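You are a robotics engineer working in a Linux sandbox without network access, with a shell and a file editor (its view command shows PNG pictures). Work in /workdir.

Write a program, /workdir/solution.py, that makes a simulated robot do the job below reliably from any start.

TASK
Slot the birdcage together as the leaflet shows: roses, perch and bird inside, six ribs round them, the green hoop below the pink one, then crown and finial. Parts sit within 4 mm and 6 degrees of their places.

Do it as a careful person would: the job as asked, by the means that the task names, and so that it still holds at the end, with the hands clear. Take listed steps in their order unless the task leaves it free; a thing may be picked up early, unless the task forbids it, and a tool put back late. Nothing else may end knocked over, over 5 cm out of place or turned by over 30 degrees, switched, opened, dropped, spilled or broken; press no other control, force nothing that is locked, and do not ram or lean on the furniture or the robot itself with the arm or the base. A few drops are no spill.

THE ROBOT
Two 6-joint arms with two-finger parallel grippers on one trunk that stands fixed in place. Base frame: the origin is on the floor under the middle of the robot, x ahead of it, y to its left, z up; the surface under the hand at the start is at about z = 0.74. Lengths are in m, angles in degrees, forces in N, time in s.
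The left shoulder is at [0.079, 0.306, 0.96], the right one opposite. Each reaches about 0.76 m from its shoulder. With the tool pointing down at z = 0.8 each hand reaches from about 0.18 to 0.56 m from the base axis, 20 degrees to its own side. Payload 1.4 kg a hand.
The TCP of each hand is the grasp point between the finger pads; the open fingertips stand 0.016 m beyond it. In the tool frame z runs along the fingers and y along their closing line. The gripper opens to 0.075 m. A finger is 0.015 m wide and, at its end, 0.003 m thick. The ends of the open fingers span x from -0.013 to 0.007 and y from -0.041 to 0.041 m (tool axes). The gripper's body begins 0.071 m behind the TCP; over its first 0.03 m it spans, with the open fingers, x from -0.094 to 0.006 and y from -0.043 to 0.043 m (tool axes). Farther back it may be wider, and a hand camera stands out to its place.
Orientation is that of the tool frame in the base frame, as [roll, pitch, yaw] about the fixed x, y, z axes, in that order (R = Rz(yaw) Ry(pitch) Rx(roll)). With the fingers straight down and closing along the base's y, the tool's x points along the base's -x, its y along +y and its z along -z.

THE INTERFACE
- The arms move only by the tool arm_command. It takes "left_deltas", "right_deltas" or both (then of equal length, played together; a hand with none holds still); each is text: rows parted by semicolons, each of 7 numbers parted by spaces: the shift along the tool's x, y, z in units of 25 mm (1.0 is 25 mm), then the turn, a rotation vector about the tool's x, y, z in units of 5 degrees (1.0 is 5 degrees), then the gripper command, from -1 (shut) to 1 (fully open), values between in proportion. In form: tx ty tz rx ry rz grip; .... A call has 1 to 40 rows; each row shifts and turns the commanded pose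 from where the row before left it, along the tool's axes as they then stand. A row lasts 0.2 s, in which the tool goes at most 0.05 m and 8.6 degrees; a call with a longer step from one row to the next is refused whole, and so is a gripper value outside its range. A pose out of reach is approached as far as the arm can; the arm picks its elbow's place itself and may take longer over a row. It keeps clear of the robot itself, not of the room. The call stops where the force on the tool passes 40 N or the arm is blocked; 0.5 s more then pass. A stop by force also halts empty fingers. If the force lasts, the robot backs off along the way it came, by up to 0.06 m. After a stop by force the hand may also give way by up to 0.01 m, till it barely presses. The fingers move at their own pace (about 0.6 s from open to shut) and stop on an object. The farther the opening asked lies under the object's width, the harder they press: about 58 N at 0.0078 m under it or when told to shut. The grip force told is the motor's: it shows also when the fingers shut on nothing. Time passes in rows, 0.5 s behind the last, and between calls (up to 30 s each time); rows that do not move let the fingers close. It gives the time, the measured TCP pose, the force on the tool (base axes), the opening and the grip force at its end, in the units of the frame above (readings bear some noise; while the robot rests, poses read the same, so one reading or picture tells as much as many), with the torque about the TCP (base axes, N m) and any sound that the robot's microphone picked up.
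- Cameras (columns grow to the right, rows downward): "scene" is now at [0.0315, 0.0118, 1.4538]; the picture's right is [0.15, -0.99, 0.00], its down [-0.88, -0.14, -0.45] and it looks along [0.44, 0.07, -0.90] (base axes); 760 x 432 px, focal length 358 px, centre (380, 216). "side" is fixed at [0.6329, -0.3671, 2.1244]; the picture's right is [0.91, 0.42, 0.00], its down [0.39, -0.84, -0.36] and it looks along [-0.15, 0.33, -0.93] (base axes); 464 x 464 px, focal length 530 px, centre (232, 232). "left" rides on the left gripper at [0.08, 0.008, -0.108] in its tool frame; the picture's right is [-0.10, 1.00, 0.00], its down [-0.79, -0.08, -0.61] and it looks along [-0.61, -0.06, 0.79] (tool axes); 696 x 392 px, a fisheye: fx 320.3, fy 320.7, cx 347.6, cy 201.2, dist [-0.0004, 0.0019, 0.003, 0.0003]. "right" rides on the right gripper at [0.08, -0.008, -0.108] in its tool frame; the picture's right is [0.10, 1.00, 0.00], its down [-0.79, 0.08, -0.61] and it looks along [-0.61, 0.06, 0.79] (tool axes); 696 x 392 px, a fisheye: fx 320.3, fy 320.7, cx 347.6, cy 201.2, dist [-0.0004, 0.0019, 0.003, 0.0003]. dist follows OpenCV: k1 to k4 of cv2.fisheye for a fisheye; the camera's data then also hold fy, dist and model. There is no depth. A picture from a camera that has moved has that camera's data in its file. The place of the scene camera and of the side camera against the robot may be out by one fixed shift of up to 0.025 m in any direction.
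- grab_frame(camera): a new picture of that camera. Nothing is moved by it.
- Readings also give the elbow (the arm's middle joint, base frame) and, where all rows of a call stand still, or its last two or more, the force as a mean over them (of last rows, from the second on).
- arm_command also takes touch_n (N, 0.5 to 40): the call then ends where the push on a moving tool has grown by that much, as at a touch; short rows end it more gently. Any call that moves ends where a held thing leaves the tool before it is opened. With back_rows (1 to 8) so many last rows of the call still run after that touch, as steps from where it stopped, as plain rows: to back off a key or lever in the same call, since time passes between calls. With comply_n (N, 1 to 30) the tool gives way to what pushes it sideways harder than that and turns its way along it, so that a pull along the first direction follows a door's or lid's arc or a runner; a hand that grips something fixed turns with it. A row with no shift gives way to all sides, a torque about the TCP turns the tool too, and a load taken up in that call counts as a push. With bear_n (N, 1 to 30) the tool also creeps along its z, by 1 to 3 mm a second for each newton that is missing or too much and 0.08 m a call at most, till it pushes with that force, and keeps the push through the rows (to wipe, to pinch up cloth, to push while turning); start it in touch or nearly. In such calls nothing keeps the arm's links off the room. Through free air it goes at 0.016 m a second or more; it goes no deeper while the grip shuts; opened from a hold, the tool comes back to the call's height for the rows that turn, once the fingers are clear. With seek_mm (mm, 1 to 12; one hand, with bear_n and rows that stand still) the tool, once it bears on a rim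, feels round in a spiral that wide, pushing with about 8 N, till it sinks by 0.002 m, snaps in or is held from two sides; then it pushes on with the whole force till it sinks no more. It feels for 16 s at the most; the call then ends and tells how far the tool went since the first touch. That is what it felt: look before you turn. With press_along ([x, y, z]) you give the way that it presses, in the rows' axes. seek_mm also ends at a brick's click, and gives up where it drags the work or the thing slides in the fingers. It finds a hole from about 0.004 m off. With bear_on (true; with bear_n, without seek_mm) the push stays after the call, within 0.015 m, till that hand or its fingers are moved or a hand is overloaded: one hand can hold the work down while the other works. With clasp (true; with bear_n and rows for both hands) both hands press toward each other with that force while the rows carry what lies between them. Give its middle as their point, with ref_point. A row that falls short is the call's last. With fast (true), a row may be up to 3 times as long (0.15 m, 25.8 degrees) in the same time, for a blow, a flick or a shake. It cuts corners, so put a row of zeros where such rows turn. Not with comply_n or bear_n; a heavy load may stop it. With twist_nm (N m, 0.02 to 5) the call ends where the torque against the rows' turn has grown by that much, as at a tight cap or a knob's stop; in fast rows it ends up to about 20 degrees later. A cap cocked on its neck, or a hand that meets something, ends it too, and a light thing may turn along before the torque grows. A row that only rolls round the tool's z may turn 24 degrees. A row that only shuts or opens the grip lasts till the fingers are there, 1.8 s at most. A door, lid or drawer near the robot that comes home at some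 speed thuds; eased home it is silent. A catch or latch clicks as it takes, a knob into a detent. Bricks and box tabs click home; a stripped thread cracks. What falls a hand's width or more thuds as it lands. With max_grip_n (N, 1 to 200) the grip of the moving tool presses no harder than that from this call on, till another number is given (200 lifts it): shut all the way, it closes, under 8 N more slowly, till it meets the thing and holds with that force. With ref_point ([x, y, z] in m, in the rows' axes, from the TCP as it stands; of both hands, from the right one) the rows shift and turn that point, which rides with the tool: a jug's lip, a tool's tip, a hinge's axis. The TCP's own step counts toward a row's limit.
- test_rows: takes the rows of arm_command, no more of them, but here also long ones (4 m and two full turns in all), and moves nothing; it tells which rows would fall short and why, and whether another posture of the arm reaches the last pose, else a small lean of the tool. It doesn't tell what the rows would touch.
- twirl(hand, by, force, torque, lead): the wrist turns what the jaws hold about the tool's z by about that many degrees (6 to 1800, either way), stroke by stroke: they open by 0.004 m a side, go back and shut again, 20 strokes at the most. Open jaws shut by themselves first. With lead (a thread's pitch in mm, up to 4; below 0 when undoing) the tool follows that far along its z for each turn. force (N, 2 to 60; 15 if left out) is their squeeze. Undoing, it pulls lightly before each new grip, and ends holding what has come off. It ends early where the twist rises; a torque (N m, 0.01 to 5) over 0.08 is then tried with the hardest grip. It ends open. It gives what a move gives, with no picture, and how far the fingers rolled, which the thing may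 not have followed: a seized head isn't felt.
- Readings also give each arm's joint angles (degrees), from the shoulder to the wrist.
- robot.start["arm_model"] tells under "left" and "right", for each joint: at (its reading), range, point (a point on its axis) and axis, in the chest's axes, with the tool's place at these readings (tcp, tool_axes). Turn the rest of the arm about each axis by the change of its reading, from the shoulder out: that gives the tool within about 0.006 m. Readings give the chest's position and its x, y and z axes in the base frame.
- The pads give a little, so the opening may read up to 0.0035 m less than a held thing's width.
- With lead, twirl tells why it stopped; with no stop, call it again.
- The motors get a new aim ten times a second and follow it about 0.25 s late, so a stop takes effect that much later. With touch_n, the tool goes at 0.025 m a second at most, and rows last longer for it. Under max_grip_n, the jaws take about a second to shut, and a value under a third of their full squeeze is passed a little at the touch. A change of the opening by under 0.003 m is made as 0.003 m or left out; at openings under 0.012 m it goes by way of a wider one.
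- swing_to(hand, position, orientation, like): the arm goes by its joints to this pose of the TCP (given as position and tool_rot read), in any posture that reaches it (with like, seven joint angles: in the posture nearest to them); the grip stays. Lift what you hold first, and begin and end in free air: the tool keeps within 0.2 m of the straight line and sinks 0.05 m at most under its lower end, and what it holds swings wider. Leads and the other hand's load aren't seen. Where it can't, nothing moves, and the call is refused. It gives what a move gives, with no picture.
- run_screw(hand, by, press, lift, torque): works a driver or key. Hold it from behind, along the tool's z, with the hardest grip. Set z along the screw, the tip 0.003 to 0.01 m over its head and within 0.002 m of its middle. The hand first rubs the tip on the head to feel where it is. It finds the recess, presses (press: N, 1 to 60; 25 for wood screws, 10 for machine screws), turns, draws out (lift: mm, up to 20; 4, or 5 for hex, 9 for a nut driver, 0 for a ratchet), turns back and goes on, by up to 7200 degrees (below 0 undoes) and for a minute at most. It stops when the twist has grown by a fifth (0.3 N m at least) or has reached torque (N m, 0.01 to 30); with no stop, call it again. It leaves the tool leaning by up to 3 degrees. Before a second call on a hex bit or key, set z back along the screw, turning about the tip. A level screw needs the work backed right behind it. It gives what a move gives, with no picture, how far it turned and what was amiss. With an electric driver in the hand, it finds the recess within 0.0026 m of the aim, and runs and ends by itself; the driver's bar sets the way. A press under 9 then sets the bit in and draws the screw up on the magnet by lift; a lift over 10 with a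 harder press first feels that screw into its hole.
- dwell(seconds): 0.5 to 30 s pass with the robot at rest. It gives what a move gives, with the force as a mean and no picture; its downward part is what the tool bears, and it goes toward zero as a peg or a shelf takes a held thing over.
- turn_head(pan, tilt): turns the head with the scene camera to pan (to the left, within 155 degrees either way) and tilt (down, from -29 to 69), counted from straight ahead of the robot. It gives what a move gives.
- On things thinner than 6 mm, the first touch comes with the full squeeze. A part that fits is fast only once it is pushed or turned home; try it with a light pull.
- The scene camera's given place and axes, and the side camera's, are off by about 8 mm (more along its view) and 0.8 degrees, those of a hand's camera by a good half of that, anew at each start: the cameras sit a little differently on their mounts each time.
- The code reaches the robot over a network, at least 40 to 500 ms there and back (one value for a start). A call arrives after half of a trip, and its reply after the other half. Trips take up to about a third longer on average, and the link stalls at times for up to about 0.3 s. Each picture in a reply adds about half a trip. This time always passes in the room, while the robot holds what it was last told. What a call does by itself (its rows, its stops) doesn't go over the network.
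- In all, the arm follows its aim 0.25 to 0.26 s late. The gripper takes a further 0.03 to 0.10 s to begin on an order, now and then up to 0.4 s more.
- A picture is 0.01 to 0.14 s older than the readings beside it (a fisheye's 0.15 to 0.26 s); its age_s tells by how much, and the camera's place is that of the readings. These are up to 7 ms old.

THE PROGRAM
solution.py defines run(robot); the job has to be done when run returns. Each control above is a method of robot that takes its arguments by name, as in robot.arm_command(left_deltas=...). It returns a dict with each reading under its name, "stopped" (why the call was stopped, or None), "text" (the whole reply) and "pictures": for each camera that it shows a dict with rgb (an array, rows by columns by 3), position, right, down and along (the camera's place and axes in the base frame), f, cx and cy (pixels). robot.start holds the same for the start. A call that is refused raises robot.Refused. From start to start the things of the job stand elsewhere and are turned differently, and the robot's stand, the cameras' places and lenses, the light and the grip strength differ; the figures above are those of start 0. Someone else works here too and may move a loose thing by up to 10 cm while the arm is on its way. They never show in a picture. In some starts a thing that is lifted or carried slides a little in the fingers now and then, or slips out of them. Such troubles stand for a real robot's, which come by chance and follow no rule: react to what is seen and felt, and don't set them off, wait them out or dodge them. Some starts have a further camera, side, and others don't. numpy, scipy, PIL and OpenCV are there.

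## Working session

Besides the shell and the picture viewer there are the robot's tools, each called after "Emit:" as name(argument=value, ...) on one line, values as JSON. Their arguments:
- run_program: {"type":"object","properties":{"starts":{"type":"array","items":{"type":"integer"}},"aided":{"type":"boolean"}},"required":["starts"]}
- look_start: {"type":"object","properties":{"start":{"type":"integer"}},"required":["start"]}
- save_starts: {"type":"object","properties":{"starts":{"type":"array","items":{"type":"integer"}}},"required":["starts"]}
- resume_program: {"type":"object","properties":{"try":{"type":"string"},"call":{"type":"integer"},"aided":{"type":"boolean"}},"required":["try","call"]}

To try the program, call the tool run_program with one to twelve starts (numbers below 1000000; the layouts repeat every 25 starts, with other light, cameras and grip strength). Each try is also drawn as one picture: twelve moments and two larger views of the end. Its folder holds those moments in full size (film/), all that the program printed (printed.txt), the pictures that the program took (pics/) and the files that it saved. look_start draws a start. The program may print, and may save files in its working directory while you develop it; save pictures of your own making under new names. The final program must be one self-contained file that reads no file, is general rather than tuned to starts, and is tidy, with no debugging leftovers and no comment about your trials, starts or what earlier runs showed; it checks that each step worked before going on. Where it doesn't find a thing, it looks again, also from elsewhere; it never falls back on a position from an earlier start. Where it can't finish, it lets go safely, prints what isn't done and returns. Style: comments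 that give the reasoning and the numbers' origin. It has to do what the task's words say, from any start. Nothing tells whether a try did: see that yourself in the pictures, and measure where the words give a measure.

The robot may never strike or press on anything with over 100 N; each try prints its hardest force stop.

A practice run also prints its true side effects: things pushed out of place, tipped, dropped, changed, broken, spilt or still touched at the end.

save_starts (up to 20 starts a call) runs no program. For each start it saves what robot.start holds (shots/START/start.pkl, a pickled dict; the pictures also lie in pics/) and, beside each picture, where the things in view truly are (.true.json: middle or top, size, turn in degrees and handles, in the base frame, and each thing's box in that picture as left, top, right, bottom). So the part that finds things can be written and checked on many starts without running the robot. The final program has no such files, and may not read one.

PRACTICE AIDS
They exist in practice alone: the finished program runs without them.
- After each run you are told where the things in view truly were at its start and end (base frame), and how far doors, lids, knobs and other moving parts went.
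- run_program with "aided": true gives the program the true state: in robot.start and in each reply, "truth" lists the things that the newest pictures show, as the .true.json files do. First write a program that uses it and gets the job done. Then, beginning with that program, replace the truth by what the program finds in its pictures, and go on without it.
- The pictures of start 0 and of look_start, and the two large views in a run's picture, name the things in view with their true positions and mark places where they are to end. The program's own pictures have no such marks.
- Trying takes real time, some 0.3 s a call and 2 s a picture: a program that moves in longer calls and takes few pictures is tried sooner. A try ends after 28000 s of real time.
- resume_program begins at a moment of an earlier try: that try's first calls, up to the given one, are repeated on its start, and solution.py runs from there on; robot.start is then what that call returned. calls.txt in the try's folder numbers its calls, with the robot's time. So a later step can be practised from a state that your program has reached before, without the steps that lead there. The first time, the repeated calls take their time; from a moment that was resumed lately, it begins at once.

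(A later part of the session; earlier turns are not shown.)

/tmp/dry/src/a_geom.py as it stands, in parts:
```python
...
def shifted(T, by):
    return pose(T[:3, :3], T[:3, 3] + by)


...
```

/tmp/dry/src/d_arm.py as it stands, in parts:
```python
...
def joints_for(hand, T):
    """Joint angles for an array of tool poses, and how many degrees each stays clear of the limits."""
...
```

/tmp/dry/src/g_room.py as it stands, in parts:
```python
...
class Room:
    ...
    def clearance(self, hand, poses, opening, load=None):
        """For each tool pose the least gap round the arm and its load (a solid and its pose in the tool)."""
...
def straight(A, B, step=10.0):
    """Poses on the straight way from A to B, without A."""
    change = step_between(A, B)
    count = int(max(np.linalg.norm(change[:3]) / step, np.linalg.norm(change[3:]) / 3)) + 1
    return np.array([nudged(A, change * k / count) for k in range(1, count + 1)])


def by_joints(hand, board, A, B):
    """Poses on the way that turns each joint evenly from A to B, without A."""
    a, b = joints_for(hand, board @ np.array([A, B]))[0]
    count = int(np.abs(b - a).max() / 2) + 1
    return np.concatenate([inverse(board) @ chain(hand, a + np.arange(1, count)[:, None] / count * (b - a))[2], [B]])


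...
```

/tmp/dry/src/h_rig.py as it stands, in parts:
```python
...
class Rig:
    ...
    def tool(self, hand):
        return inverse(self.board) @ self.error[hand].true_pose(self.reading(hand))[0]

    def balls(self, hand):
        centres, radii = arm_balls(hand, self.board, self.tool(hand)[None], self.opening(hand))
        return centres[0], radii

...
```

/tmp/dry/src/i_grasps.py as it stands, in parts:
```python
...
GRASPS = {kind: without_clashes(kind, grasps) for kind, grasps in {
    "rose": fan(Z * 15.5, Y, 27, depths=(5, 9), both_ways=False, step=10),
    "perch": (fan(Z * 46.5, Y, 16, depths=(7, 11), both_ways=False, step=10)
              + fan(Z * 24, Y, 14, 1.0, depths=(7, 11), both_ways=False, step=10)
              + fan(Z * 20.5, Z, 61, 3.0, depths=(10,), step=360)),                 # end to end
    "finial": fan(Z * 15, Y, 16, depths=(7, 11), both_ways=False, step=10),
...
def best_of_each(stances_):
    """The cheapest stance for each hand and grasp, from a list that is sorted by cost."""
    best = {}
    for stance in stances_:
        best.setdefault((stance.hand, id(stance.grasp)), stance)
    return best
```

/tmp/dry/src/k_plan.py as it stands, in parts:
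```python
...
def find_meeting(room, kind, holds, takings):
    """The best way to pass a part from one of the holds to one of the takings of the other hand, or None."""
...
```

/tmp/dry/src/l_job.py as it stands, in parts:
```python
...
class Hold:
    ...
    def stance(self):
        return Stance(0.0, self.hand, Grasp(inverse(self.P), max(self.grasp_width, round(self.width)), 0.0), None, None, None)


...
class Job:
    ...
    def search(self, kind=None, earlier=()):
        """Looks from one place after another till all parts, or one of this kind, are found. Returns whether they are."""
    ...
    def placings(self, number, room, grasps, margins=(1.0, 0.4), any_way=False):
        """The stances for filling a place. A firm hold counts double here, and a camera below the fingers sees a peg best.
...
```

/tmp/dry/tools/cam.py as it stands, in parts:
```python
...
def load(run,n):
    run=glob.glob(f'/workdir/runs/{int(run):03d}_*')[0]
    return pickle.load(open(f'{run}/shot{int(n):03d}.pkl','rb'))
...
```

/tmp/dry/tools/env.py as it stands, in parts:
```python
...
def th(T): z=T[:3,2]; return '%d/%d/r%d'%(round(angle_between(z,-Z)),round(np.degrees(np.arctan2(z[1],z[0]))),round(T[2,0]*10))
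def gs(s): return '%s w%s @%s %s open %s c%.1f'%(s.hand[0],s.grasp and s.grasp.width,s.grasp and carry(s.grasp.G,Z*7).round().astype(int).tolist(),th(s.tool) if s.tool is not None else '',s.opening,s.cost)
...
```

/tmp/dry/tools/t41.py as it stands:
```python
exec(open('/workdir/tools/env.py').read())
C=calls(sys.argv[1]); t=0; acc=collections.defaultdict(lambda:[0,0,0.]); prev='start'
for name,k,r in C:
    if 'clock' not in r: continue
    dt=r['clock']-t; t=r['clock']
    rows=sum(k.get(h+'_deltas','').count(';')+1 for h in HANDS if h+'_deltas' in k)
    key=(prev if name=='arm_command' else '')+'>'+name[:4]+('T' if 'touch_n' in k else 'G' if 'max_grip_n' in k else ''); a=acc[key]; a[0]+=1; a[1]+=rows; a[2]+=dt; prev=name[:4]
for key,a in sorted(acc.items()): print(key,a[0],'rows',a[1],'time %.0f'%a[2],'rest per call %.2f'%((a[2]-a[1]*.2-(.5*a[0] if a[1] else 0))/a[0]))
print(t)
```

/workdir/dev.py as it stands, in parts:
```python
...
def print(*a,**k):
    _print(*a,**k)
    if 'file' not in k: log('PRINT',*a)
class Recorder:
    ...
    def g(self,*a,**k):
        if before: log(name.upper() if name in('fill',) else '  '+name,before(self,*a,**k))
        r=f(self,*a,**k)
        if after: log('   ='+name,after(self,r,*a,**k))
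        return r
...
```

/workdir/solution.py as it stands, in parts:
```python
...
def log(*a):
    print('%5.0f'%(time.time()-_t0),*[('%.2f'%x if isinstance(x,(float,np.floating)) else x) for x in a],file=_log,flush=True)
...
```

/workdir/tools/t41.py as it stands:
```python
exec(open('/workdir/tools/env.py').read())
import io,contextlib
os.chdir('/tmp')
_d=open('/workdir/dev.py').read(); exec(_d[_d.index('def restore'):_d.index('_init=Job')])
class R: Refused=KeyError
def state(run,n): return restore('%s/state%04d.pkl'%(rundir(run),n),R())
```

```bash
cd /workdir && for r in 015_start39 011_start4; do echo $r; awk '/FILL 11/{f=1} f' runs/$r/log.txt | cut -c7-170 | sed 's/  */ /g' | grep -v "^ #[0-9]* shot.*\] $" | grep -v "^ #[0-9]* arm [lr] [0-9]* F.*N $"; done
```

```text
015_start39
FILL 11 green hoop [state 345] t=807
 pick green hoop at [ 11. -187.3 8.8] tilt 0.9 yaw -0.1: r w14 @[-96, 0, 8] 36/-1/r-6 open 32 c2.7
 =sight True [ 10.1 -186.9 8.2] tilt 0.1 yaw -0.5
 #349 arm r 8 {'touch_n': 10} F [-0. -0. 1.] w 32.2/0N 
 #350 arm r 1 {'max_grip_n': 200} F [ 1. -1. 1.] w 14.3/56N 
 =measure sup 0.88 dP [ 0.1 0.8 -0.4 -0.5 0. -0.3] [ 8.8 -184.2 37.3] tilt 0.2 yaw 0.3
 pass_on [state 352] t=820
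 insert r w14 @[-96, 0, 8] 36/-1/r-6 open 32 c1.7
 =watch True 48/-90/r-7 [ -7. 117. 210.]
 =measure sup 0.92 dP [ 0. 0.3 0.1 -0.2 -0. -0.1] tip [-1.4 1.7] h 144.9 lean [-0. 0.1 0.4]
 #358 arm r 10 {'touch_n': 10} F [0. 0. 1.] w 14.3/56N 
 =measure sup 0.88 dP [-0.8 -0.3 0.8 0.3 -0.1 0.1] tip [ 1.9 -1. ] h 54.8 lean [-0.1 -0.1 -0.5]
 #363 arm r 1 {'touch_n': 10} F [ 1. 0. -1.] w 14.3/56N 
 =measure sup 0.88 dP [ 0. -0.1 0.1 0.1 0. 0. ] tip [ 0.5 -0.4] h 54.3 lean [-0.2 0.1 -0.2]
 #368 arm r 17 {'touch_n': 10} F [ 0. -1. 0.] w 14.3/56N 
 =measure sup 0.88 dP [ 0.2 0.1 -0.2 -0. 0.1 -0.1] tip [ 1. -0.8] h 41.0 lean [-0.3 -0. 0.1]
 #371 arm r 25 {'touch_n': 20} F [0. 0. 2.] w 14.3/56N 
 =measure sup 0.86 dP [ 0.1 0.2 -0.1 -0.1 -0.1 -0.1] tip [0.8 1.9] h 0.5 lean [ 0.1 -0.5 0.7]
 #374 arm r 1 {'max_grip_n': 200} F [ 1. -0. 0.] w 32.5/0N 
 =verify green hoop off [1.7 1.3]
FILL 12 pink hoop [state 377] t=872
 pick pink hoop at [ 11.2 -366.6 8.5] tilt 0.7 yaw 0.2: r w14 @[-89, 0, 5] 36/0/r-6 open 32 c2.3
 =sight True [ 10.2 -366.1 8.1] tilt 0.0 yaw 0.2
 #380 arm r 8 {'touch_n': 10} F [-4. 2. 6.] w 32.5/0N 
 #381 arm r 1 {'max_grip_n': 200} F [-2. 1. 4.] w 14.9/56N 
 =measure sup 0.89 dP [ 0.4 0.5 -0.3 -0.2 0. -0.3] [ 9.2 -363.7 35.7] tilt 0.4 yaw 0.8
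 pass_on [state 383] t=886
 insert r w15 @[-87, 0, 4] 36/-1/r-6 open 33 c1.0
 =watch True 48/-90/r-7 [ -8. 117. 231.]
 =measure sup 0.94 dP [-0. 0.6 0.1 -0.2 0. -0.4] tip [0.4 1.7] h 92.2 lean [-0.2 0.3 0.6]
 #388 arm r 8 {'touch_n': 10} F [-0. 0. 1.] w 14.6/56N 
 =measure sup 0.92 dP [-0.5 -0.4 0.4 0.2 -0.1 0.1] tip [0.5 0.1] h 26.2 lean [ 0.1 -0.1 -0.3]
 #393 arm r 17 {'touch_n': 10} F [-0. -1. 0.] w 14.6/56N 
 =measure sup 0.91 dP [-0.1 0.2 0.3 -0.1 0.1 0. ] tip [ 2.7 -1. ] h 13.1 lean [ 0.2 0. -0.5]
 #396 arm r 8 {'touch_n': 20} F [ 0. -0. 1.] w 14.6/56N 
 =measure sup 0.91 dP [ 0.3 -0.2 -0.3 0.2 -0. 0. ] tip [1.1 0.6] h 0.2 lean [ 0. -0.2 -0.1]
 #399 arm r 1 {'max_grip_n': 200} F [-0. -0. 0.] w 32.5/0N 
 =verify pink hoop off [1.7 0.7]
FILL 13 crown [state 402] t=921
 pick crown at [-217. -212.5 0. ] tilt 0.0 yaw 0.0: r w55 @[1, 0, 12] 10/165/r2 open 73 c2.3
 =sight True [-217.6 -212.7 0. ] tilt 0.0 yaw 0.0
 #406 arm r 8 {'touch_n': 10} F [ 0. -0. 0.] w 72.5/0N 
 #408 arm r 1 {'max_grip_n': 7} F [ 0. 0. -0.] w 54.2/7N 
 #409 arm r 1 {'max_grip_n': 200} F [ 0. 0. -0.] w 53.6/52N 
 =measure sup 0.85 dP [-0.8 0.2 0.3 -0.5 -5.5 -0.2] [-216.4 -212.4 27.7] tilt 5.6 yaw -0.0
 pass_on [state 411] t=940
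 insert r w55 @[1, 0, 13] 16/91/r3 open 73 c3.1
 =watch True 60/-89/r-9 [ -6. 133. 258.]
 =measure sup 0.96 dP [-0.4 0.2 0.1 -2.3 -6.2 -1.3] tip [ 1.5 -1.2] h 26.3 lean [-5.6 -2.4]
 #417 arm r 6 {'touch_n': 10} F [-1. -1. -1.] w 53.6/51N 
 =measure sup 0.98 dP [-0. -0.1 -0.1 0.3 -0.4 0.1] tip [-0.4 -0.2] h 10.4 lean [-0.7 0.1]
 #423 arm r 1 {'touch_n': 10} F [1. 1. 1.] w 53.6/52N 
 =measure sup 0.98 dP [ 0. -0. -0.1 0.1 -0.2 0. ] tip [-0.2 -0. ] h 13.1 lean [-0.3 0.1]
 #426 arm r 17 {'touch_n': 10} F [3. 0. 0.] w 53.6/52N 
 =measure sup 0.98 dP [ 0. 0. -0.1 -0.3 0.4 0.2] tip [ 0.5 -1.5] h 0.2 lean [ 0.1 -0.2]
 #429 arm r 1 {'max_grip_n': 200} F [-2. -0. -0.] w 72.5/0N 
 =verify crown off [2.2 0.2]
FILL 14 finial [state 432] t=979
 pick finial at [-137.2 -156.8 8. ] tilt 0.0 yaw 0.0: l w16 @[-1, 0, 13] 50/-60/r-8 open 34 c1.2
 =sight True [-137.6 -157.2 8.1] tilt 0.0 yaw 0.0
 #436 arm l 8 {'touch_n': 10} F [-3. 5. 0.] w 34.1/0N 
 #438 arm l 1 {'max_grip_n': 7} F [-0. 0. -0.] w 15.5/7N 
 #439 arm l 1 {'max_grip_n': 200} F [-1. 1. 0.] w 14.6/56N 
 =measure sup 0.61 dP [-0.9 0.1 -1.2 0.1 -1.8 0. ] [-139.1 -156.4 36.3] tilt 1.7 yaw -0.3
 pass_on [state 441] t=1000
 insert l w16 @[0, 0, 10] 48/-75/r-7 open 34 c4.0
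 =watch True 36/45/r-6 [ 24. -83. 289.]
 =measure sup 0.59 dP [-1. 0. 1.9 0.4 0.5 -0.5] tip [ 1.5 -0.9] h 18.3 lean [0.5 0.7]
 #447 arm l 2 {'touch_n': 10} F [ 4. -3. 1.] w 14.6/56N 
 =measure sup 0.60 dP [-0. -0. 0.5 -0.2 -0.3 0.4] tip [-0.7 -0.2] h 8.9 lean [ 0.2 -0.3]
 #450 arm l 16 {'touch_n': 10} F [ 2. -2. 4.] w 14.6/56N 
 =measure sup 0.58 dP [-0.1 -0.1 -0.3 -0.1 -0.7 0.2] tip [ 3.7 -5.8] h 8.0 lean [-2.1 -2.2]
 #454 arm l 2 {'touch_n': 10} F [-2. 1. -1.] w 14.6/56N 
 =measure sup 0.60 dP [ 0. 0.1 -0.1 0.1 1.5 -0.3] tip [-1.1 2. ] h 8.0 lean [1.8 1. ]
 #460 arm l 2 {'touch_n': 10} F [-3. 2. -1.] w 14.6/56N 
 =measure sup 0.58 dP [ 0. -0. 0.1 0.1 -0.4 -0.2] tip [0.4 0. ] h 11.0 lean [-0.4 -0.1]
 #464 arm l 17 {'touch_n': 10} F [ 2. -1. 1.] w 14.9/56N 
 =measure sup 0.50 dP [-0.2 0. -0.1 -0.1 -1.5 -0.2] tip [ 0.4 -0.9] h 0.3 lean [-2.2 -0.5]
 #467 arm l 1 {'max_grip_n': 200} F [ 0. 0. -0.] w 33.8/0N 
 =verify finial off [1.3 1.2]
PRINT The birdcage is together.
011_start4
FILL 11 green hoop [state 387] t=785
 pick green hoop at [ 10.7 -186.9 8.4] tilt 0.3 yaw -0.2: r w14 @[-96, 0, 4] 50/0/r-8 open 32 c2.3
 =sight True [ 8.7 -187.1 8.2] tilt 0.1 yaw 0.1
 #390 arm r 8 {'touch_n': 10} F [-2. -0. 1.] w 32.4/0N 
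 =measure sup 0.91 dP [-0.3 0.2 -0.1 -0.4 0. 0. ] [ 7. -187.4 34.4] tilt 0.5 yaw 0.3
 pass_on [state 393] t=796
 insert r w14 @[-96, 0, 4] 50/-1/r-8 open 32 c0.9
 =watch True 48/-90/r-7 [ -7. 116. 207.]
 =measure sup 0.94 dP [-0.7 0.7 1. -0.2 -0.1 -0.3] tip [-0.2 1.4] h 146.6 lean [-0.2 -0.1 0.6]
 #398 arm r 10 {'touch_n': 10} F [-0. 0. 1.] w 14.4/60N 
 =measure sup 0.89 dP [-0.9 -1.1 1.3 0.4 -0. 0.1] tip [ 1.8 -2.3] h 53.6 lean [-0.3 -0. -0.7]
 #403 arm r 1 {'touch_n': 10} F [1. 2. 0.] w 14.4/60N 
 =measure sup 0.92 dP [ 0.1 0.5 -0.1 -0.3 0. -0.1] tip [-0. 0.1] h 54.1 lean [ 0.2 -0. 0.3]
 #407 arm r 7 {'touch_n': 10} F [ 0. -0. 2.] w 14.4/60N 
 =measure sup 0.91 dP [ 0.1 -0.2 -0.1 0.2 0. -0. ] tip [-0.1 0.3] h 44.3 lean [ 0.2 -0.2 0.3]
 #410 arm r 25 {'touch_n': 20} F [-0. 0. 3.] w 14.4/60N 
 =measure sup 0.91 dP [ 0. 0.8 0.2 -0.2 0. -0.2] tip [1.3 2.1] h 0.4 lean [ 0.2 -0.5 0.5]
 =verify green hoop off [2.6 0.9]
FILL 12 pink hoop [state 416] t=831
 pick pink hoop at [ 11.1 -366.4 8.4] tilt 0.2 yaw -0.2: r w14 @[-89, 0, 5] 35/0/r-6 open 32 c2.2
 =sight True [ 9.8 -366.1 8.2] tilt 0.1 yaw -0.3
 #419 arm r 8 {'touch_n': 10} F [-1. 0. -0.] w 32.4/0N 
 =measure sup 0.90 dP [ 0.2 0.9 -0.5 -0.4 -0.2 -0.6] [ 7.6 -363.8 35.5] tilt 0.2 yaw 0.5
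 pass_on [state 423] t=844
 insert r w14 @[-88, 0, 5] 35/-1/r-6 open 32 c1.0
 =watch True 48/-90/r-7 [ -8. 115. 234.]
 =measure sup 0.96 dP [-0. -0. 0.1 -0.1 0. -0. ] tip [-1.9 0.6] h 95.2 lean [0.3 0.1 0.6]
 #428 arm r 7 {'touch_n': 10} F [-2. -0. 0.] w 14.4/60N 
 =measure sup 0.92 dP [-0.4 0.1 0.4 -0.1 -0. -0.1] tip [ 1.2 -0.8] h 24.3 lean [-0.2 0.1 -0.2]
 #434 arm r 1 {'touch_n': 10} F [3. 1. 0.] w 14.4/60N 
 =measure sup 0.92 dP [-0. -0.4 -0.1 0.2 -0. 0.1] tip [-0.1 -0.4] h 26.7 lean [-0.3 -0. -0.2]
 #438 arm r 7 {'touch_n': 10} F [ 0. -0. 1.] w 14.4/60N 
 =measure sup 0.93 dP [ 0.2 0.2 -0.1 -0.1 0. -0.2] tip [-1.5 -0.4] h 16.9 lean [-0.2 -0. 0.1]
 #441 arm r 10 {'touch_n': 20} F [-0. -1. 1.] w 14.4/60N 
 =measure sup 0.91 dP [-0.3 -0. 0.4 0.1 0. 0. ] tip [1.1 0.2] h 1.4 lean [ 0.2 -0.3 0. ]
 #444 arm r 1 {'touch_n': 20} F [-0. 0. 2.] w 14.4/60N 
 =measure sup 0.90 dP [-0.1 -0.2 0.1 0.1 0. 0.1] tip [ 1.5 -0.2] h 1.4 lean [ 0.2 -0.4 -0.2]
 #447 arm r 1 {'touch_n': 20} F [1. 0. 3.] w 14.4/60N 
 =measure sup 0.92 dP [-0. 0.1 -0.1 -0.1 -0. -0. ] tip [ 1.5 -0.2] h 1.4 lean [ 0.2 -0.5 -0.1]
 #450 arm r 1 {'touch_n': 20} F [0. 0. 1.] w 14.4/60N 
 =measure sup 0.91 dP [ 0. 0. 0. 0. 0. -0.] tip [ 1.5 -0.2] h 1.4 lean [ 0.2 -0.5 -0.1]
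PRINT Trying again, as the pink hoop doesn't go into its place
 pass_on [state 453] t=886
 insert r w14 @[-89, 0, 5] 35/-1/r-6 open 32 c1.0
 =watch True 48/-90/r-7 [ -9. 115. 235.]
 =measure sup 0.94 dP [ 0.8 0.7 -1.3 -0.4 -0.1 -0.2] tip [-1.4 -0.1] h 94.0 lean [ 0.3 -0.3 0.3]
 #457 arm r 7 {'touch_n': 10} F [0. 0. 0.] w 14.4/60N 
 =measure sup 0.92 dP [-0.6 -0.2 0.9 0.2 0.1 -0. ] tip [0.6 0.1] h 25.5 lean [-0. 0.2 -0. ]
 #461 arm r 7 {'touch_n': 10} F [0. 0. 0.] w 14.4/60N 
 =measure sup 0.92 dP [-0. 0. 0.1 0. 0. -0. ] tip [ 0.2 -0.4] h 13.8 lean [-0.1 0.3 -0.1]
 #464 arm r 10 {'touch_n': 20} F [ 1. -1. 2.] w 14.4/60N 
 =measure sup 0.91 dP [-0.2 -0.1 0.2 0. 0. 0. ] tip [2.7 0.6] h 1.4 lean [ 0.1 -0.4 -0.2]
 #467 arm r 1 {'touch_n': 20} F [1. 1. 2.] w 14.4/60N 
 =measure sup 0.92 dP [ 0. 0.3 0. -0.1 0. -0.1] tip [2.7 0.1] h 1.3 lean [ 0. -0.4 -0.1]
 #470 arm r 1 {'touch_n': 20} F [1. 0. 3.] w 14.4/60N 
 =measure sup 0.90 dP [-0. -0.1 -0. 0. -0. 0. ] tip [ 2.6 -0.1] h 1.2 lean [-0. -0.5 -0.1]
 =verify pink hoop off [2.1 0.3]
FILL 13 crown [state 476] t=910
 pick crown at [-210. 62.2 -0.3] tilt 0.0 yaw 0.0: r w55 @[-4, 0, 11] 40/30/r-6 open 73 c3.5
 =sight True [-210.2 61.7 0.1] tilt 0.6 yaw 0.2
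 #479 arm r 8 {'touch_n': 10} F [ 0. -1. 2.] w 73.3/0N 
 =measure sup 0.78 dP [-0.7 -0.2 1.1 -0. 0.8 -0.4] [-210.4 59.8 26.9] tilt 1.1 yaw 0.3
 pass_on [state 482] t=924
 insert r w55 @[-4, -2, 12] 41/29/r-7 open 73 c1.4
 =watch True 60/-90/r-9 [ -6. 86. 251.]
 =measure sup 0.75 dP [-0.9 0.1 -0.3 -0.2 -2.2 0.3] tip [ 1.2 -2.2] h 22.6 lean [ 1. -1.4]
 #487 arm r 4 {'touch_n': 10} F [-2. -2. -0.] w 53.0/60N 
 =measure sup 0.78 dP [ 0.6 -0.2 -0.3 0.5 0.9 -0.4] tip [-0.9 1.3] h 12.3 lean [-0.7 0.5]
 #492 arm r 1 {'touch_n': 10} F [ 2. 1. -0.] w 53.0/60N 
 =measure sup 0.78 dP [-0.3 0.1 0.3 -0.2 -0.2 -0.2] tip [0. 0.2] h 11.8 lean [ 0.1 -0.3]
 #497 arm r 7 {'touch_n': 10} F [0. 1. 1.] w 53.0/60N 
 =measure sup 0.76 dP [ 0.2 -0.1 -0.3 -0.2 0.1 -0.1] tip [-0.8 -0.2] h 1.4 lean [ 0.3 -0.3]
 #500 arm r 2 {'touch_n': 20} F [2. 2. 2.] w 53.0/60N 
 =measure sup 0.74 dP [-0.2 0.1 0.3 0.1 -0. -0.1] tip [1. 0.8] h -0.0 lean [ 0.2 -0.6]
 =verify crown off [1.7 0.3]
FILL 14 finial [state 506] t=948
 pick finial at [-142.9 -307.9 8.1] tilt 0.0 yaw 0.0: r w16 @[-1, 0, 13] 50/45/r-8 open 34 c1.1
 =sight True [-143.7 -307.9 8.2] tilt 0.3 yaw -1.5
 #509 arm r 8 {'touch_n': 10} F [-1. 0. 1.] w 33.9/0N 
 =measure sup 0.71 dP [ 0.8 -0.4 -1. 0.3 -1.6 -0.5] [-145.3 -307.9 36.5] tilt 1.7 yaw 0.1
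 pass_on [state 512] t=964
 insert r w16 @[1, 1, 13] 49/15/r-8 open 34 c2.0
 =watch True 60/-75/r-9 [-27. 80. 272.]
 =measure sup 0.58 dP [-0.4 0.1 1. -0.2 0.2 0.2] tip [-1.4 2.4] h 17.2 lean [0.1 0.7]
 #518 arm r 2 {'touch_n': 10} F [2. 1. 1.] w 14.4/60N 
 =measure sup 0.58 dP [-0.1 0. -0.2 0.6 -0.3 -0.7] tip [-0.5 -0.3] h 9.0 lean [-0.9 0. ]
 #521 arm r 6 {'touch_n': 10} F [-0. 0. 0.] w 14.4/60N 
 =measure sup 0.40 dP [ 0. -0.1 -0.2 -0.1 -0.7 0.2] tip [ 0.3 -0.3] h 0.3 lean [-0.3 -1. ]
 =verify finial off [0.6 0.5]
PRINT The birdcage is together.
```

```bash
cd /workdir && cat > tools/t42.py <<'E'
import re,glob,sys,numpy as np
np.set_printoptions(precision=1,suppress=True)
E={"rose": 8, "perch": 10, "bird": 8, "rib": 18, "green": 52, "pink": 24, "crown": 10, "finial": 8}
tot={}
for f in sorted(sum((glob.glob('/workdir/runs/%03d_*/log.txt'%int(a)) for a in sys.argv[1:] if a.isdigit()),[])):
    kind=None; last=None; cmds=[]; first=True; nfail=0
    for l in open(f):
        m=re.search(r'FILL \d+ (\w+)',l)
        if m: kind=m[1]; nfail=0
        m=re.search(r' insert (\w) w(\d+) @\[(.*?)\] (\S+)',l)
        if m: st=m[1]+' '+m[4]+' '+m[3].replace(' ',''); last=None; first=True
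        m=re.search(r'#(\d+) arm \w (\d+) (\{.*?\})? *F \[(.*?)\]',l)
        if m: cmds.append((int(m[1]),int(m[2]),m[3] or '',m[4]))
        m=re.search(r'=measure sup (\S+) dP \[(.*?)\] tip \[(.*?)\] h (\S+) lean \[(.*?)\]',l)
        if m:
            cur=(np.array(m[3].split(),float),float(m[4]),np.array(m[5].split(),float))
            if last is not None and len(cmds)==1 and cmds[0][1]>=6 and "10}" in cmds[0][2] and E[kind]<last[1]<E[kind]+5.6:
                ok=cur[1]<1.4 and np.linalg.norm(cur[0])<5; half=cur[1]<E[kind]-3 and np.linalg.norm(cur[0])<3
                t=tot.setdefault(kind,[0,0]); 
                if nfail==0: t[0]+=ok or half; t[1]+=1
                if ('all' in sys.argv or not(ok or half)) and nfail<3: print(f.split('/')[3],kind,cmds[0][0],st,'before',last[0],last[1],'after',cur[0],cur[1],cur[2],'F',cmds[0][3],'OK' if ok else 'half' if half else 'FAIL')
                nfail+=not(ok or half)
            last=cur
        if '=measure' in l: cmds=[]
print(tot)
E
python tools/t42.py 11 12 13 14 15
```

```text
011_start4 perch 130 l 73/-61/r-10 -7,0,47 before [-0.2  0.7] 11.8 after [ 1.4 -0.6] 8.8 [2.1 0.6] F -0.  1.  5. FAIL
011_start4 perch 150 l 73/-61/r-10 -7,0,47 before [0.9 0.1] 13.0 after [ 5.1 -8.7] 9.1 [-5.1 -2.8] F 0. 1. 0. FAIL
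011_start4 perch 163 l 73/-61/r-10 -7,0,47 before [ 0.8 -1.3] 12.2 after [ 1. -2.] 9.5 [1.5 0.5] F -4.  3.  6. FAIL
015_start36 rose 72 r 57/90/r-8 -2,0,14 before [ 0. -1.] 10.4 after [ 0.6 -6.4] -0.3 [-19.6  -0.7] F -2. -2.  2. FAIL
015_start36 perch 177 r 73/46/r-10 -6,0,46 before [ 0.2 -0.1] 12.3 after [0.7 0.7] 8.0 [0.1 0.4] F -1. -1.  3. FAIL
015_start36 rib 312 r 75/30/r-10 -37,0,148 before [1.  0.8] 21.1 after [15.4 11.4] 19.4 [ 2.6 -3.5 -0.5] F -2. -2.  6. FAIL
015_start36 rib 325 r 75/30/r-10 -37,0,148 before [0.2 1.5] 21.9 after [18.9 12.7] 22.5 [ 3.1 -3.6 -0.7] F -4. -4.  8. FAIL
015_start36 rib 338 r 75/30/r-10 -37,0,148 before [1.1 0.1] 22.4 after [20.2 11.7] 24.5 [ 3. -4. -1.] F -1. -0.  9. FAIL
015_start39 bird 131 r 68/-15/r-5 9,11,23 before [-0.8 -0.4] 10.4 after [ 2.9 -3.3] 7.7 [ -1.4  -0.5 151.2] F 0. 0. 4. FAIL
015_start39 finial 450 l 48/-75/r-7 0,0,10 before [-0.7 -0.2] 8.9 after [ 3.7 -5.8] 8.0 [-2.1 -2.2] F  2. -2.  4. FAIL
015_start42 rose 54 l 44/-31/r-7 1,2,15 before [0.2 0.3] 11.1 after [1.4 0.2] 8.0 [-0.1 -0.2] F -1. -1.  3. FAIL
015_start42 rib 283 r 60/29/r-9 -2,0,69 before [ 0.5 -0.2] 19.6 after [2.3 2.4] 1.6 [ 1.2 -0.3 -0.4] F -1. -0.  4. FAIL
015_start42 finial 502 l 49/-75/r-8 0,0,13 before [-0.4  0.3] 10.5 after [ 4.3 -6.3] 7.9 [-1.5 -1.5] F  1. -0.  6. FAIL
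015_start42 finial 517 l 49/-75/r-8 0,0,13 before [ 0.1 -0.5] 10.2 after [ 5.8 -6.8] 7.7 [-2.3 -1.8] F  2. -1.  4. FAIL
015_start42 finial 532 l 49/-75/r-8 0,0,13 before [0.3 1.9] 8.9 after [ 4.8 -2.6] 8.1 [-0.9 -1.1] F  2. -1.  4. FAIL
{'rose': [np.int64(21), 23], 'perch': [np.int64(5), 7], 'bird': [np.int64(5), 6], 'rib': [np.int64(18), 20], 'green': [np.int64(3), 3], 'pink': [np.int64(4), 4], 'crown': [np.int64(3), 3], 'finial': [np.int64(2), 4]}
```

```bash
cd /workdir && cat > /tmp/a.py <<'E'
exec(open('/workdir/tools/t41.py').read())
for run,n,num in (('15s48',219,6),):
    J=state(run,n); g=J.rig; hold=J.hold
    room,held=J.room(hold.part),hold.stance(); placings=J.placings(num,room,GRASPS['rib'])
    for s in list(best_of_each(placings).values())[:8]: print(gs(s))
    m=find_meeting(room,'rib',[held],placings); print(m and (th(m.giver_tool),m.giver_tool[:3,3],gs(m.taker)))
    room=J.room(hold.part,other_arm=g.balls('right')); load=(hold.part.solid,hold.P)
    A,B=g.tool('left'),m.giver_tool
    print('ends',room.clearance('left',np.array([A,B]),4,load),joints_for('left',g.board@np.array([A,B])))
    w=by_joints('left',g.board,shifted(A,Z*90),B); print(room.clearance('left',w,4,load).round())
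    for up,back in ((40, 0), (15, 40), (90, 0), (60, 60), (150, 0), (130, 70), (220, 30)):
        for T in (A,B):
            w=straight(T,shifted(T,Z*up-T[:3,2]*back)); print(up,back,room.clearance('left',w,4,load).round(),joints_for('left',g.board@w)[1].min().round())
E
python /tmp/a.py; grep -n "no clear" -B3 runs/015_start39/log.txt | cut -c1-170; grep -n "no clear" -B4 runs/015_start36/log.txt | cut -c1-170 | sed -n 6,20p
```

```text
r w14 @[1, -1, 73] 60/60/r-9 open 32.0 c2.6
r w14 @[1, -1, 73] 75/60/r-10 open 32.0 c2.6
l w4 @[-6, 0, 115] 30/-30/r-5 open 22.0 c2.9
l w4 @[-8, 0, 121] 30/-30/r-5 open 22.0 c2.9
r w14 @[1, -9, 73] 60/60/r-9 open 32.0 c3.6
r w12.5 @[2, -9, 56] 60/60/r-9 open 30.5 c3.6
r w14 @[1, -9, 73] 75/60/r-10 open 32.0 c3.6
r w4 @[-6, 0, 115] 30/-30/r-5 open 22.0 c5.0
('75/-82/r0', array([-101.5 , -180.14,   84.  ]), 'r w14 @[1, -9, 73] 4/19/r0 open 32 c3.6')
ends [11.06 23.26] (array([[  8.24,  20.99,  84.87,  59.18,  -1.73,   5.99],
       [-55.36,  49.45, 124.73, -67.76, -23.75,  96.77]]), array([28.82, 20.24]))
[ 30.  30.  30.  26.  21.  17.  13.  12.  16.  23.  30.  30.  30.  30.  28.  26.  24.  22.  21.  20.  19.  18.  14.   9.   4.  -0.  -4.  -8. -12. -15. -18. -21. -23. -26. -27. -29. -30. -31. -31.
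 -31. -31. -31. -31. -31. -31. -31. -31. -31. -30. -29. -28. -27. -26. -24. -22. -20. -18. -16. -18. -16. -14. -11.  -7.  -6.  -7. -10. -13. -12.  -6.   0.   6.  12.  18.  23.  23.]
40 0 [19. 27. 30. 30. 30.] 20.0
40 0 [27. 30. 30. 30. 30.] 21.0
15 40 [20. 29. 30. 30. 30. 30.] 17.0
15 40 [24. 26. 25. 25. 26.] 19.0
90 0 [20. 29. 30. 30. 30. 30. 30. 30. 30. 30.] 6.0
90 0 [28. 30. 30. 30. 30. 30. 30. 30. 30. 30.] 21.0
60 60 [21. 30. 30. 30. 30. 30. 30. 30. 30. 30. 30. 30.] 0.0
60 60 [26. 30. 30. 30. 30. 30. 30. 30. 30. 30.] 20.0
150 0 [20. 30. 30. 30. 30. 30. 30. 30. 30. 30. 30. 30. 30. 30. 30. 30.] -21.0
150 0 [28. 30. 30. 30. 30. 30. 30. 30. 30. 30. 30. 30. 30. 30. 30. 30.] 21.0
130 70 [21. 30. 30. 30. 30. 30. 30. 30. 30. 30. 30. 30. 30. 30. 30. 30. 30. 30. 30. 30.] -26.0
130 70 [27. 30. 30. 30. 30. 30. 30. 30. 30. 30. 30. 30. 30. 30. 30. 30. 30.] 20.0
220 30 [21. 30. 30. 30. 30. 30. 30. 30. 30. 30. 30. 30. 30. 30. 30. 30. 30. 30. 30. 30. 30. 30. 30. 30. 30.] -28.0
220 30 [28. 30. 30. 30. 30. 30. 30. 30. 30. 30. 30. 30. 30. 30. 30. 30. 30. 30. 30. 30. 30. 30. 30.] 21.0
301- 2338 FILL 6 rib [state 211] t=504
302- 2339   pick rib at [-14.3 328.5  20.1] tilt 0.1 yaw -179.9: l w14 @[1, -9, 77] 75/-90/r10 open 32.0 c3.2
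303- 2357      #212 arm r 12  F [-0.  0. -1.] w 22.0/0N 
304: 2358 PRINT Trying again, as no clear way for the left hand
--
955- 7527    =measure sup 0.97 dP [ 0.5  0.1 -0.6 -0.1  0.2 -0.1] [-13.8 283.4  49.8] tilt 0.6 yaw 179.9
956- 7527   pass_on  [state 712] t=1740
957- 7527   hand_over giver 75/-81/r0 [ -84. -204.   84.] taker r w14 @[1, -9, 73] 4/15/r0 open 32 c3.6 c8.0
958- 7565      #713 arm r 7  F [ 1. -0.  0.] w 75.1/0N 
959: 7570 PRINT Trying again, as no clear way for the left hand
960- 7570   pass_on  [state 713] t=1750
961- 7571   hand_over giver 75/-81/r0 [ -84. -204.   84.] taker r w14 @[1, -9, 73] 4/15/r0 open 32 c3.6 c8.0
962: 7581 PRINT Trying again, as no clear way for the left hand
963- 7581   pass_on  [state 713] t=1750
964- 7581   hand_over giver 75/-81/r0 [ -84. -204.   84.] taker r w14 @[1, -9, 73] 4/15/r0 open 32 c3.6 c8.0
965: 7591 PRINT Trying again, as no clear way for the left hand
966- 7591   pass_on  [state 713] t=1750
967- 7591   hand_over giver 75/-81/r0 [ -84. -204.   84.] taker r w14 @[1, -9, 73] 4/15/r0 open 32 c3.6 c8.0
968: 7602 PRINT Trying again, as no clear way for the left hand
```

```bash
cd /workdir && python - <<'E'
import pickle
for s in range(25):
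    d=pickle.load(open('layouts/%d.pkl'%s,'rb')); print(s,d['board'][:2,3].round(),end='; ')
E
echo; grep " rib" /tmp/dry.txt | sed 's/PICK r //; s/ c[0-9.]*//g' | awk '{c[$1]++; if (c[$1]<=2) print}' | cut -c1-210
```

```text
0 [435.  70.]; 1 [485. -80.]; 2 [435. -80.]; 3 [535. -80.]; 4 [535. -30.]; 5 [435. -30.]; 6 [435. -30.]; 7 [ 435. -130.]; 8 [485. -80.]; 9 [435. -80.]; 10 [485. -80.]; 11 [435.  20.]; 12 [ 435. -130.]; 13 [ 485. -130.]; 14 [ 435. -130.]; 15 [535. -80.]; 16 [435. -30.]; 17 [485. -30.]; 18 [485. -30.]; 19 [535.  20.]; 20 [435. -80.]; 21 [435. -30.]; 22 [ 435. -130.]; 23 [435.  20.]; 24 [535. -80.]; 
0 rib: l w4 @[3,0,74] 75/0/r-10 o22 -> meet 6.3 75/-100/r-10 r w4 @[-8,0,120] 45/80/r-7 o22 -> in 45/30/r-7 o22  2s 
0 rib: l w4 @[-32,0,151] 15/0/r-3 o22 -> meet 7.6 75/-80/r0 r w14 @[1,-9,73] 4/17/r0 o32 -> in 75/60/r-10 o32  1s 
1 rib: l w4 @[-1,0,70] 60/0/r-9 o22 -> meet 6.7 75/-80/r-8 r w4 @[-34,0,144] 42/54/r-5 o22 -> in 45/30/r-7 o22  2s 
1 rib: l w4 @[-32,0,151] 15/0/r-3 o22 -> meet 8.0 75/-80/r0 r w14 @[1,-9,73] 4/17/r0 o32 -> in 75/60/r-10 o32  2s 
2 rib: l w12 @[2,1,60] 60/-90/r9 o30 -> meet 5.2 55/-100/r0 r w4 @[1,0,96] 30/53/r-1 o22 -> in 75/30/r-10 o22  2s 
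2 rib: l w4 @[-32,0,151] 15/0/r-3 o22 -> meet 8.1 75/-80/r0 r w14 @[1,-9,73] 4/17/r0 o32 -> in 75/60/r-10 o32  2s 
3 rib: l w4 @[3,0,74] 75/0/r-10 o22 -> meet 6.0 75/-80/r-10 r w4 @[-8,0,120] 45/100/r-7 o22 -> in 45/30/r-7 o22  2s 
3 rib: l w4 @[-32,0,150] 30/0/r-5 o22 -> meet 8.7 75/-80/r0 r w14 @[1,-9,73] 8/25/r0 o32 -> in 75/60/r-10 o32  2s 
4 rib: l w4 @[3,0,74] 75/0/r-10 o22 -> meet 6.0 75/-80/r-10 r w4 @[-8,0,120] 45/100/r-7 o22 -> in 45/30/r-7 o22  2s 
4 rib: l w4 @[-32,0,150] 30/0/r-5 o22 -> meet 8.7 75/-80/r0 r w14 @[1,-9,73] 8/25/r0 o32 -> in 75/60/r-10 o32  2s 
5 rib: l w4 @[-3,0,95] 45/0/r-7 o22 -> meet 8.3 75/-80/r-10 r w4 @[-36,0,148] 45/100/r-7 o22 -> in 75/30/r-10 o22  6s 
5 rib: l w4 @[-32,0,151] 15/0/r-3 o22 -> meet 8.1 75/-80/r0 r w14 @[1,-9,73] 4/17/r0 o32 -> in 75/60/r-10 o32  4s 
6 rib: l w4 @[-3,0,95] 45/0/r-7 o22 -> meet 8.3 75/-80/r-10 r w4 @[-36,0,148] 45/100/r-7 o22 -> in 75/30/r-10 o22  2s 
6 rib: l w4 @[-32,0,151] 15/0/r-3 o22 -> meet 8.1 75/-80/r0 r w14 @[1,-9,73] 4/17/r0 o32 -> in 75/60/r-10 o32  2s 
7 rib: l w12 @[2,1,60] 60/-90/r9 o30 -> meet 5.4 75/-100/r0 r w4 @[1,0,96] 15/19/r1 o22 -> in 75/30/r-10 o22  2s 
7 rib: l w12 @[2,-10,60] 60/-90/r9 o30 -> meet 8.6 55/-80/r0 r w4 @[-8,0,121] 49/5/r6 o22 -> in 30/-30/r-5 o22  2s 
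8 rib: l w4 @[-1,0,70] 60/0/r-9 o22 -> meet 6.7 75/-80/r-8 r w4 @[-34,0,144] 42/54/r-5 o22 -> in 45/30/r-7 o22  2s 
8 rib: l w4 @[-32,0,151] 15/0/r-3 o22 -> meet 8.0 75/-80/r0 r w14 @[1,-9,73] 4/17/r0 o32 -> in 75/60/r-10 o32  2s 
9 rib: l w12 @[2,1,60] 60/-90/r9 o30 -> meet 5.2 55/-100/r0 r w4 @[1,0,96] 30/53/r-1 o22 -> in 75/30/r-10 o22  6s 
9 rib: l w4 @[-32,0,151] 15/0/r-3 o22 -> meet 8.1 75/-80/r0 r w14 @[1,-9,73] 4/17/r0 o32 -> in 75/60/r-10 o32  5s 
10 rib: l w4 @[-1,0,70] 60/0/r-9 o22 -> meet 6.7 75/-80/r-8 r w4 @[-34,0,144] 42/54/r-5 o22 -> in 45/30/r-7 o22  2s 
10 rib: l w4 @[-32,0,151] 15/0/r-3 o22 -> meet 8.0 75/-80/r0 r w14 @[1,-9,73] 4/17/r0 o32 -> in 75/60/r-10 o32  2s 
12 rib: l w12 @[2,1,60] 60/-90/r9 o30 -> meet 5.4 75/-100/r0 r w4 @[1,0,96] 15/19/r1 o22 -> in 75/30/r-10 o22  2s 
12 rib: l w12 @[2,-10,60] 60/-90/r9 o30 -> meet 8.6 55/-80/r0 r w4 @[-8,0,121] 49/5/r6 o22 -> in 30/-30/r-5 o22  2s 
13 rib: l w12 @[2,1,60] 60/-90/r9 o30 -> meet 4.8 55/-80/r0 r w4 @[1,0,96] 30/73/r-1 o22 -> in 75/30/r-10 o22  2s 
13 rib: l w4 @[-32,0,151] 15/0/r-3 o22 -> meet 8.2 75/-80/r0 r w14 @[1,-9,73] 4/17/r0 o32 -> in 75/60/r-10 o32  2s 
15 rib: l w4 @[3,0,74] 75/0/r-10 o22 -> meet 6.0 75/-80/r-10 r w4 @[-8,0,120] 45/100/r-7 o22 -> in 45/30/r-7 o22  2s 
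15 rib: l w4 @[-32,0,150] 30/0/r-5 o22 -> meet 8.7 75/-80/r0 r w14 @[1,-9,73] 8/25/r0 o32 -> in 75/60/r-10 o32  2s 
16 rib: l w4 @[-3,0,95] 45/0/r-7 o22 -> meet 8.3 75/-80/r-10 r w4 @[-36,0,148] 45/100/r-7 o22 -> in 75/30/r-10 o22  1s 
16 rib: l w4 @[-32,0,151] 15/0/r-3 o22 -> meet 8.1 75/-80/r0 r w14 @[1,-9,73] 4/17/r0 o32 -> in 75/60/r-10 o32  2s 
18 rib: l w4 @[-1,0,70] 60/0/r-9 o22 -> meet 6.7 75/-80/r-8 r w4 @[-34,0,144] 42/54/r-5 o22 -> in 45/30/r-7 o22  2s 
18 rib: l w4 @[-32,0,151] 15/0/r-3 o22 -> meet 8.0 75/-80/r0 r w14 @[1,-9,73] 4/17/r0 o32 -> in 75/60/r-10 o32  1s 
19 rib: l w4 @[-2,0,71] 75/0/r-10 o22 -> meet 6.6 75/-80/r-8 r w4 @[-8,0,120] 66/77/r-8 o22 -> in 60/30/r-9 o22  2s 
19 rib: l w4 @[-32,0,150] 30/0/r-5 o22 -> meet 8.7 75/-80/r0 r w14 @[1,-9,73] 8/25/r0 o32 -> in 75/60/r-10 o32  2s 
20 rib: l w12 @[2,1,60] 60/-90/r9 o30 -> meet 5.2 55/-100/r0 r w4 @[1,0,96] 30/53/r-1 o22 -> in 75/30/r-10 o22  2s 
20 rib: l w4 @[-32,0,151] 15/0/r-3 o22 -> meet 8.1 75/-80/r0 r w14 @[1,-9,73] 4/17/r0 o32 -> in 75/60/r-10 o32  2s 
21 rib: l w4 @[-3,0,95] 45/0/r-7 o22 -> meet 8.3 75/-80/r-10 r w4 @[-36,0,148] 45/100/r-7 o22 -> in 75/30/r-10 o22  2s 
21 rib: l w4 @[-32,0,151] 15/0/r-3 o22 -> meet 8.1 75/-80/r0 r w14 @[1,-9,73] 4/17/r0 o32 -> in 75/60/r-10 o32  2s 
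22 rib: l w12 @[2,1,60] 60/-90/r9 o30 -> meet 5.4 75/-100/r0 r w4 @[1,0,96] 15/19/r1 o22 -> in 75/30/r-10 o22  2s 
22 rib: l w12 @[2,-10,60] 60/-90/r9 o30 -> meet 8.6 55/-80/r0 r w4 @[-8,0,121] 49/5/r6 o22 -> in 30/-30/r-5 o22  2s 
24 rib: l w4 @[3,0,74] 75/0/r-10 o22 -> meet 6.0 75/-80/r-10 r w4 @[-8,0,120] 45/100/r-7 o22 -> in 45/30/r-7 o22  2s 
24 rib: l w4 @[-32,0,150] 30/0/r-5 o22 -> meet 8.7 75/-80/r0 r w14 @[1,-9,73] 8/25/r0 o32 -> in 75/60/r-10 o32  1s 
```

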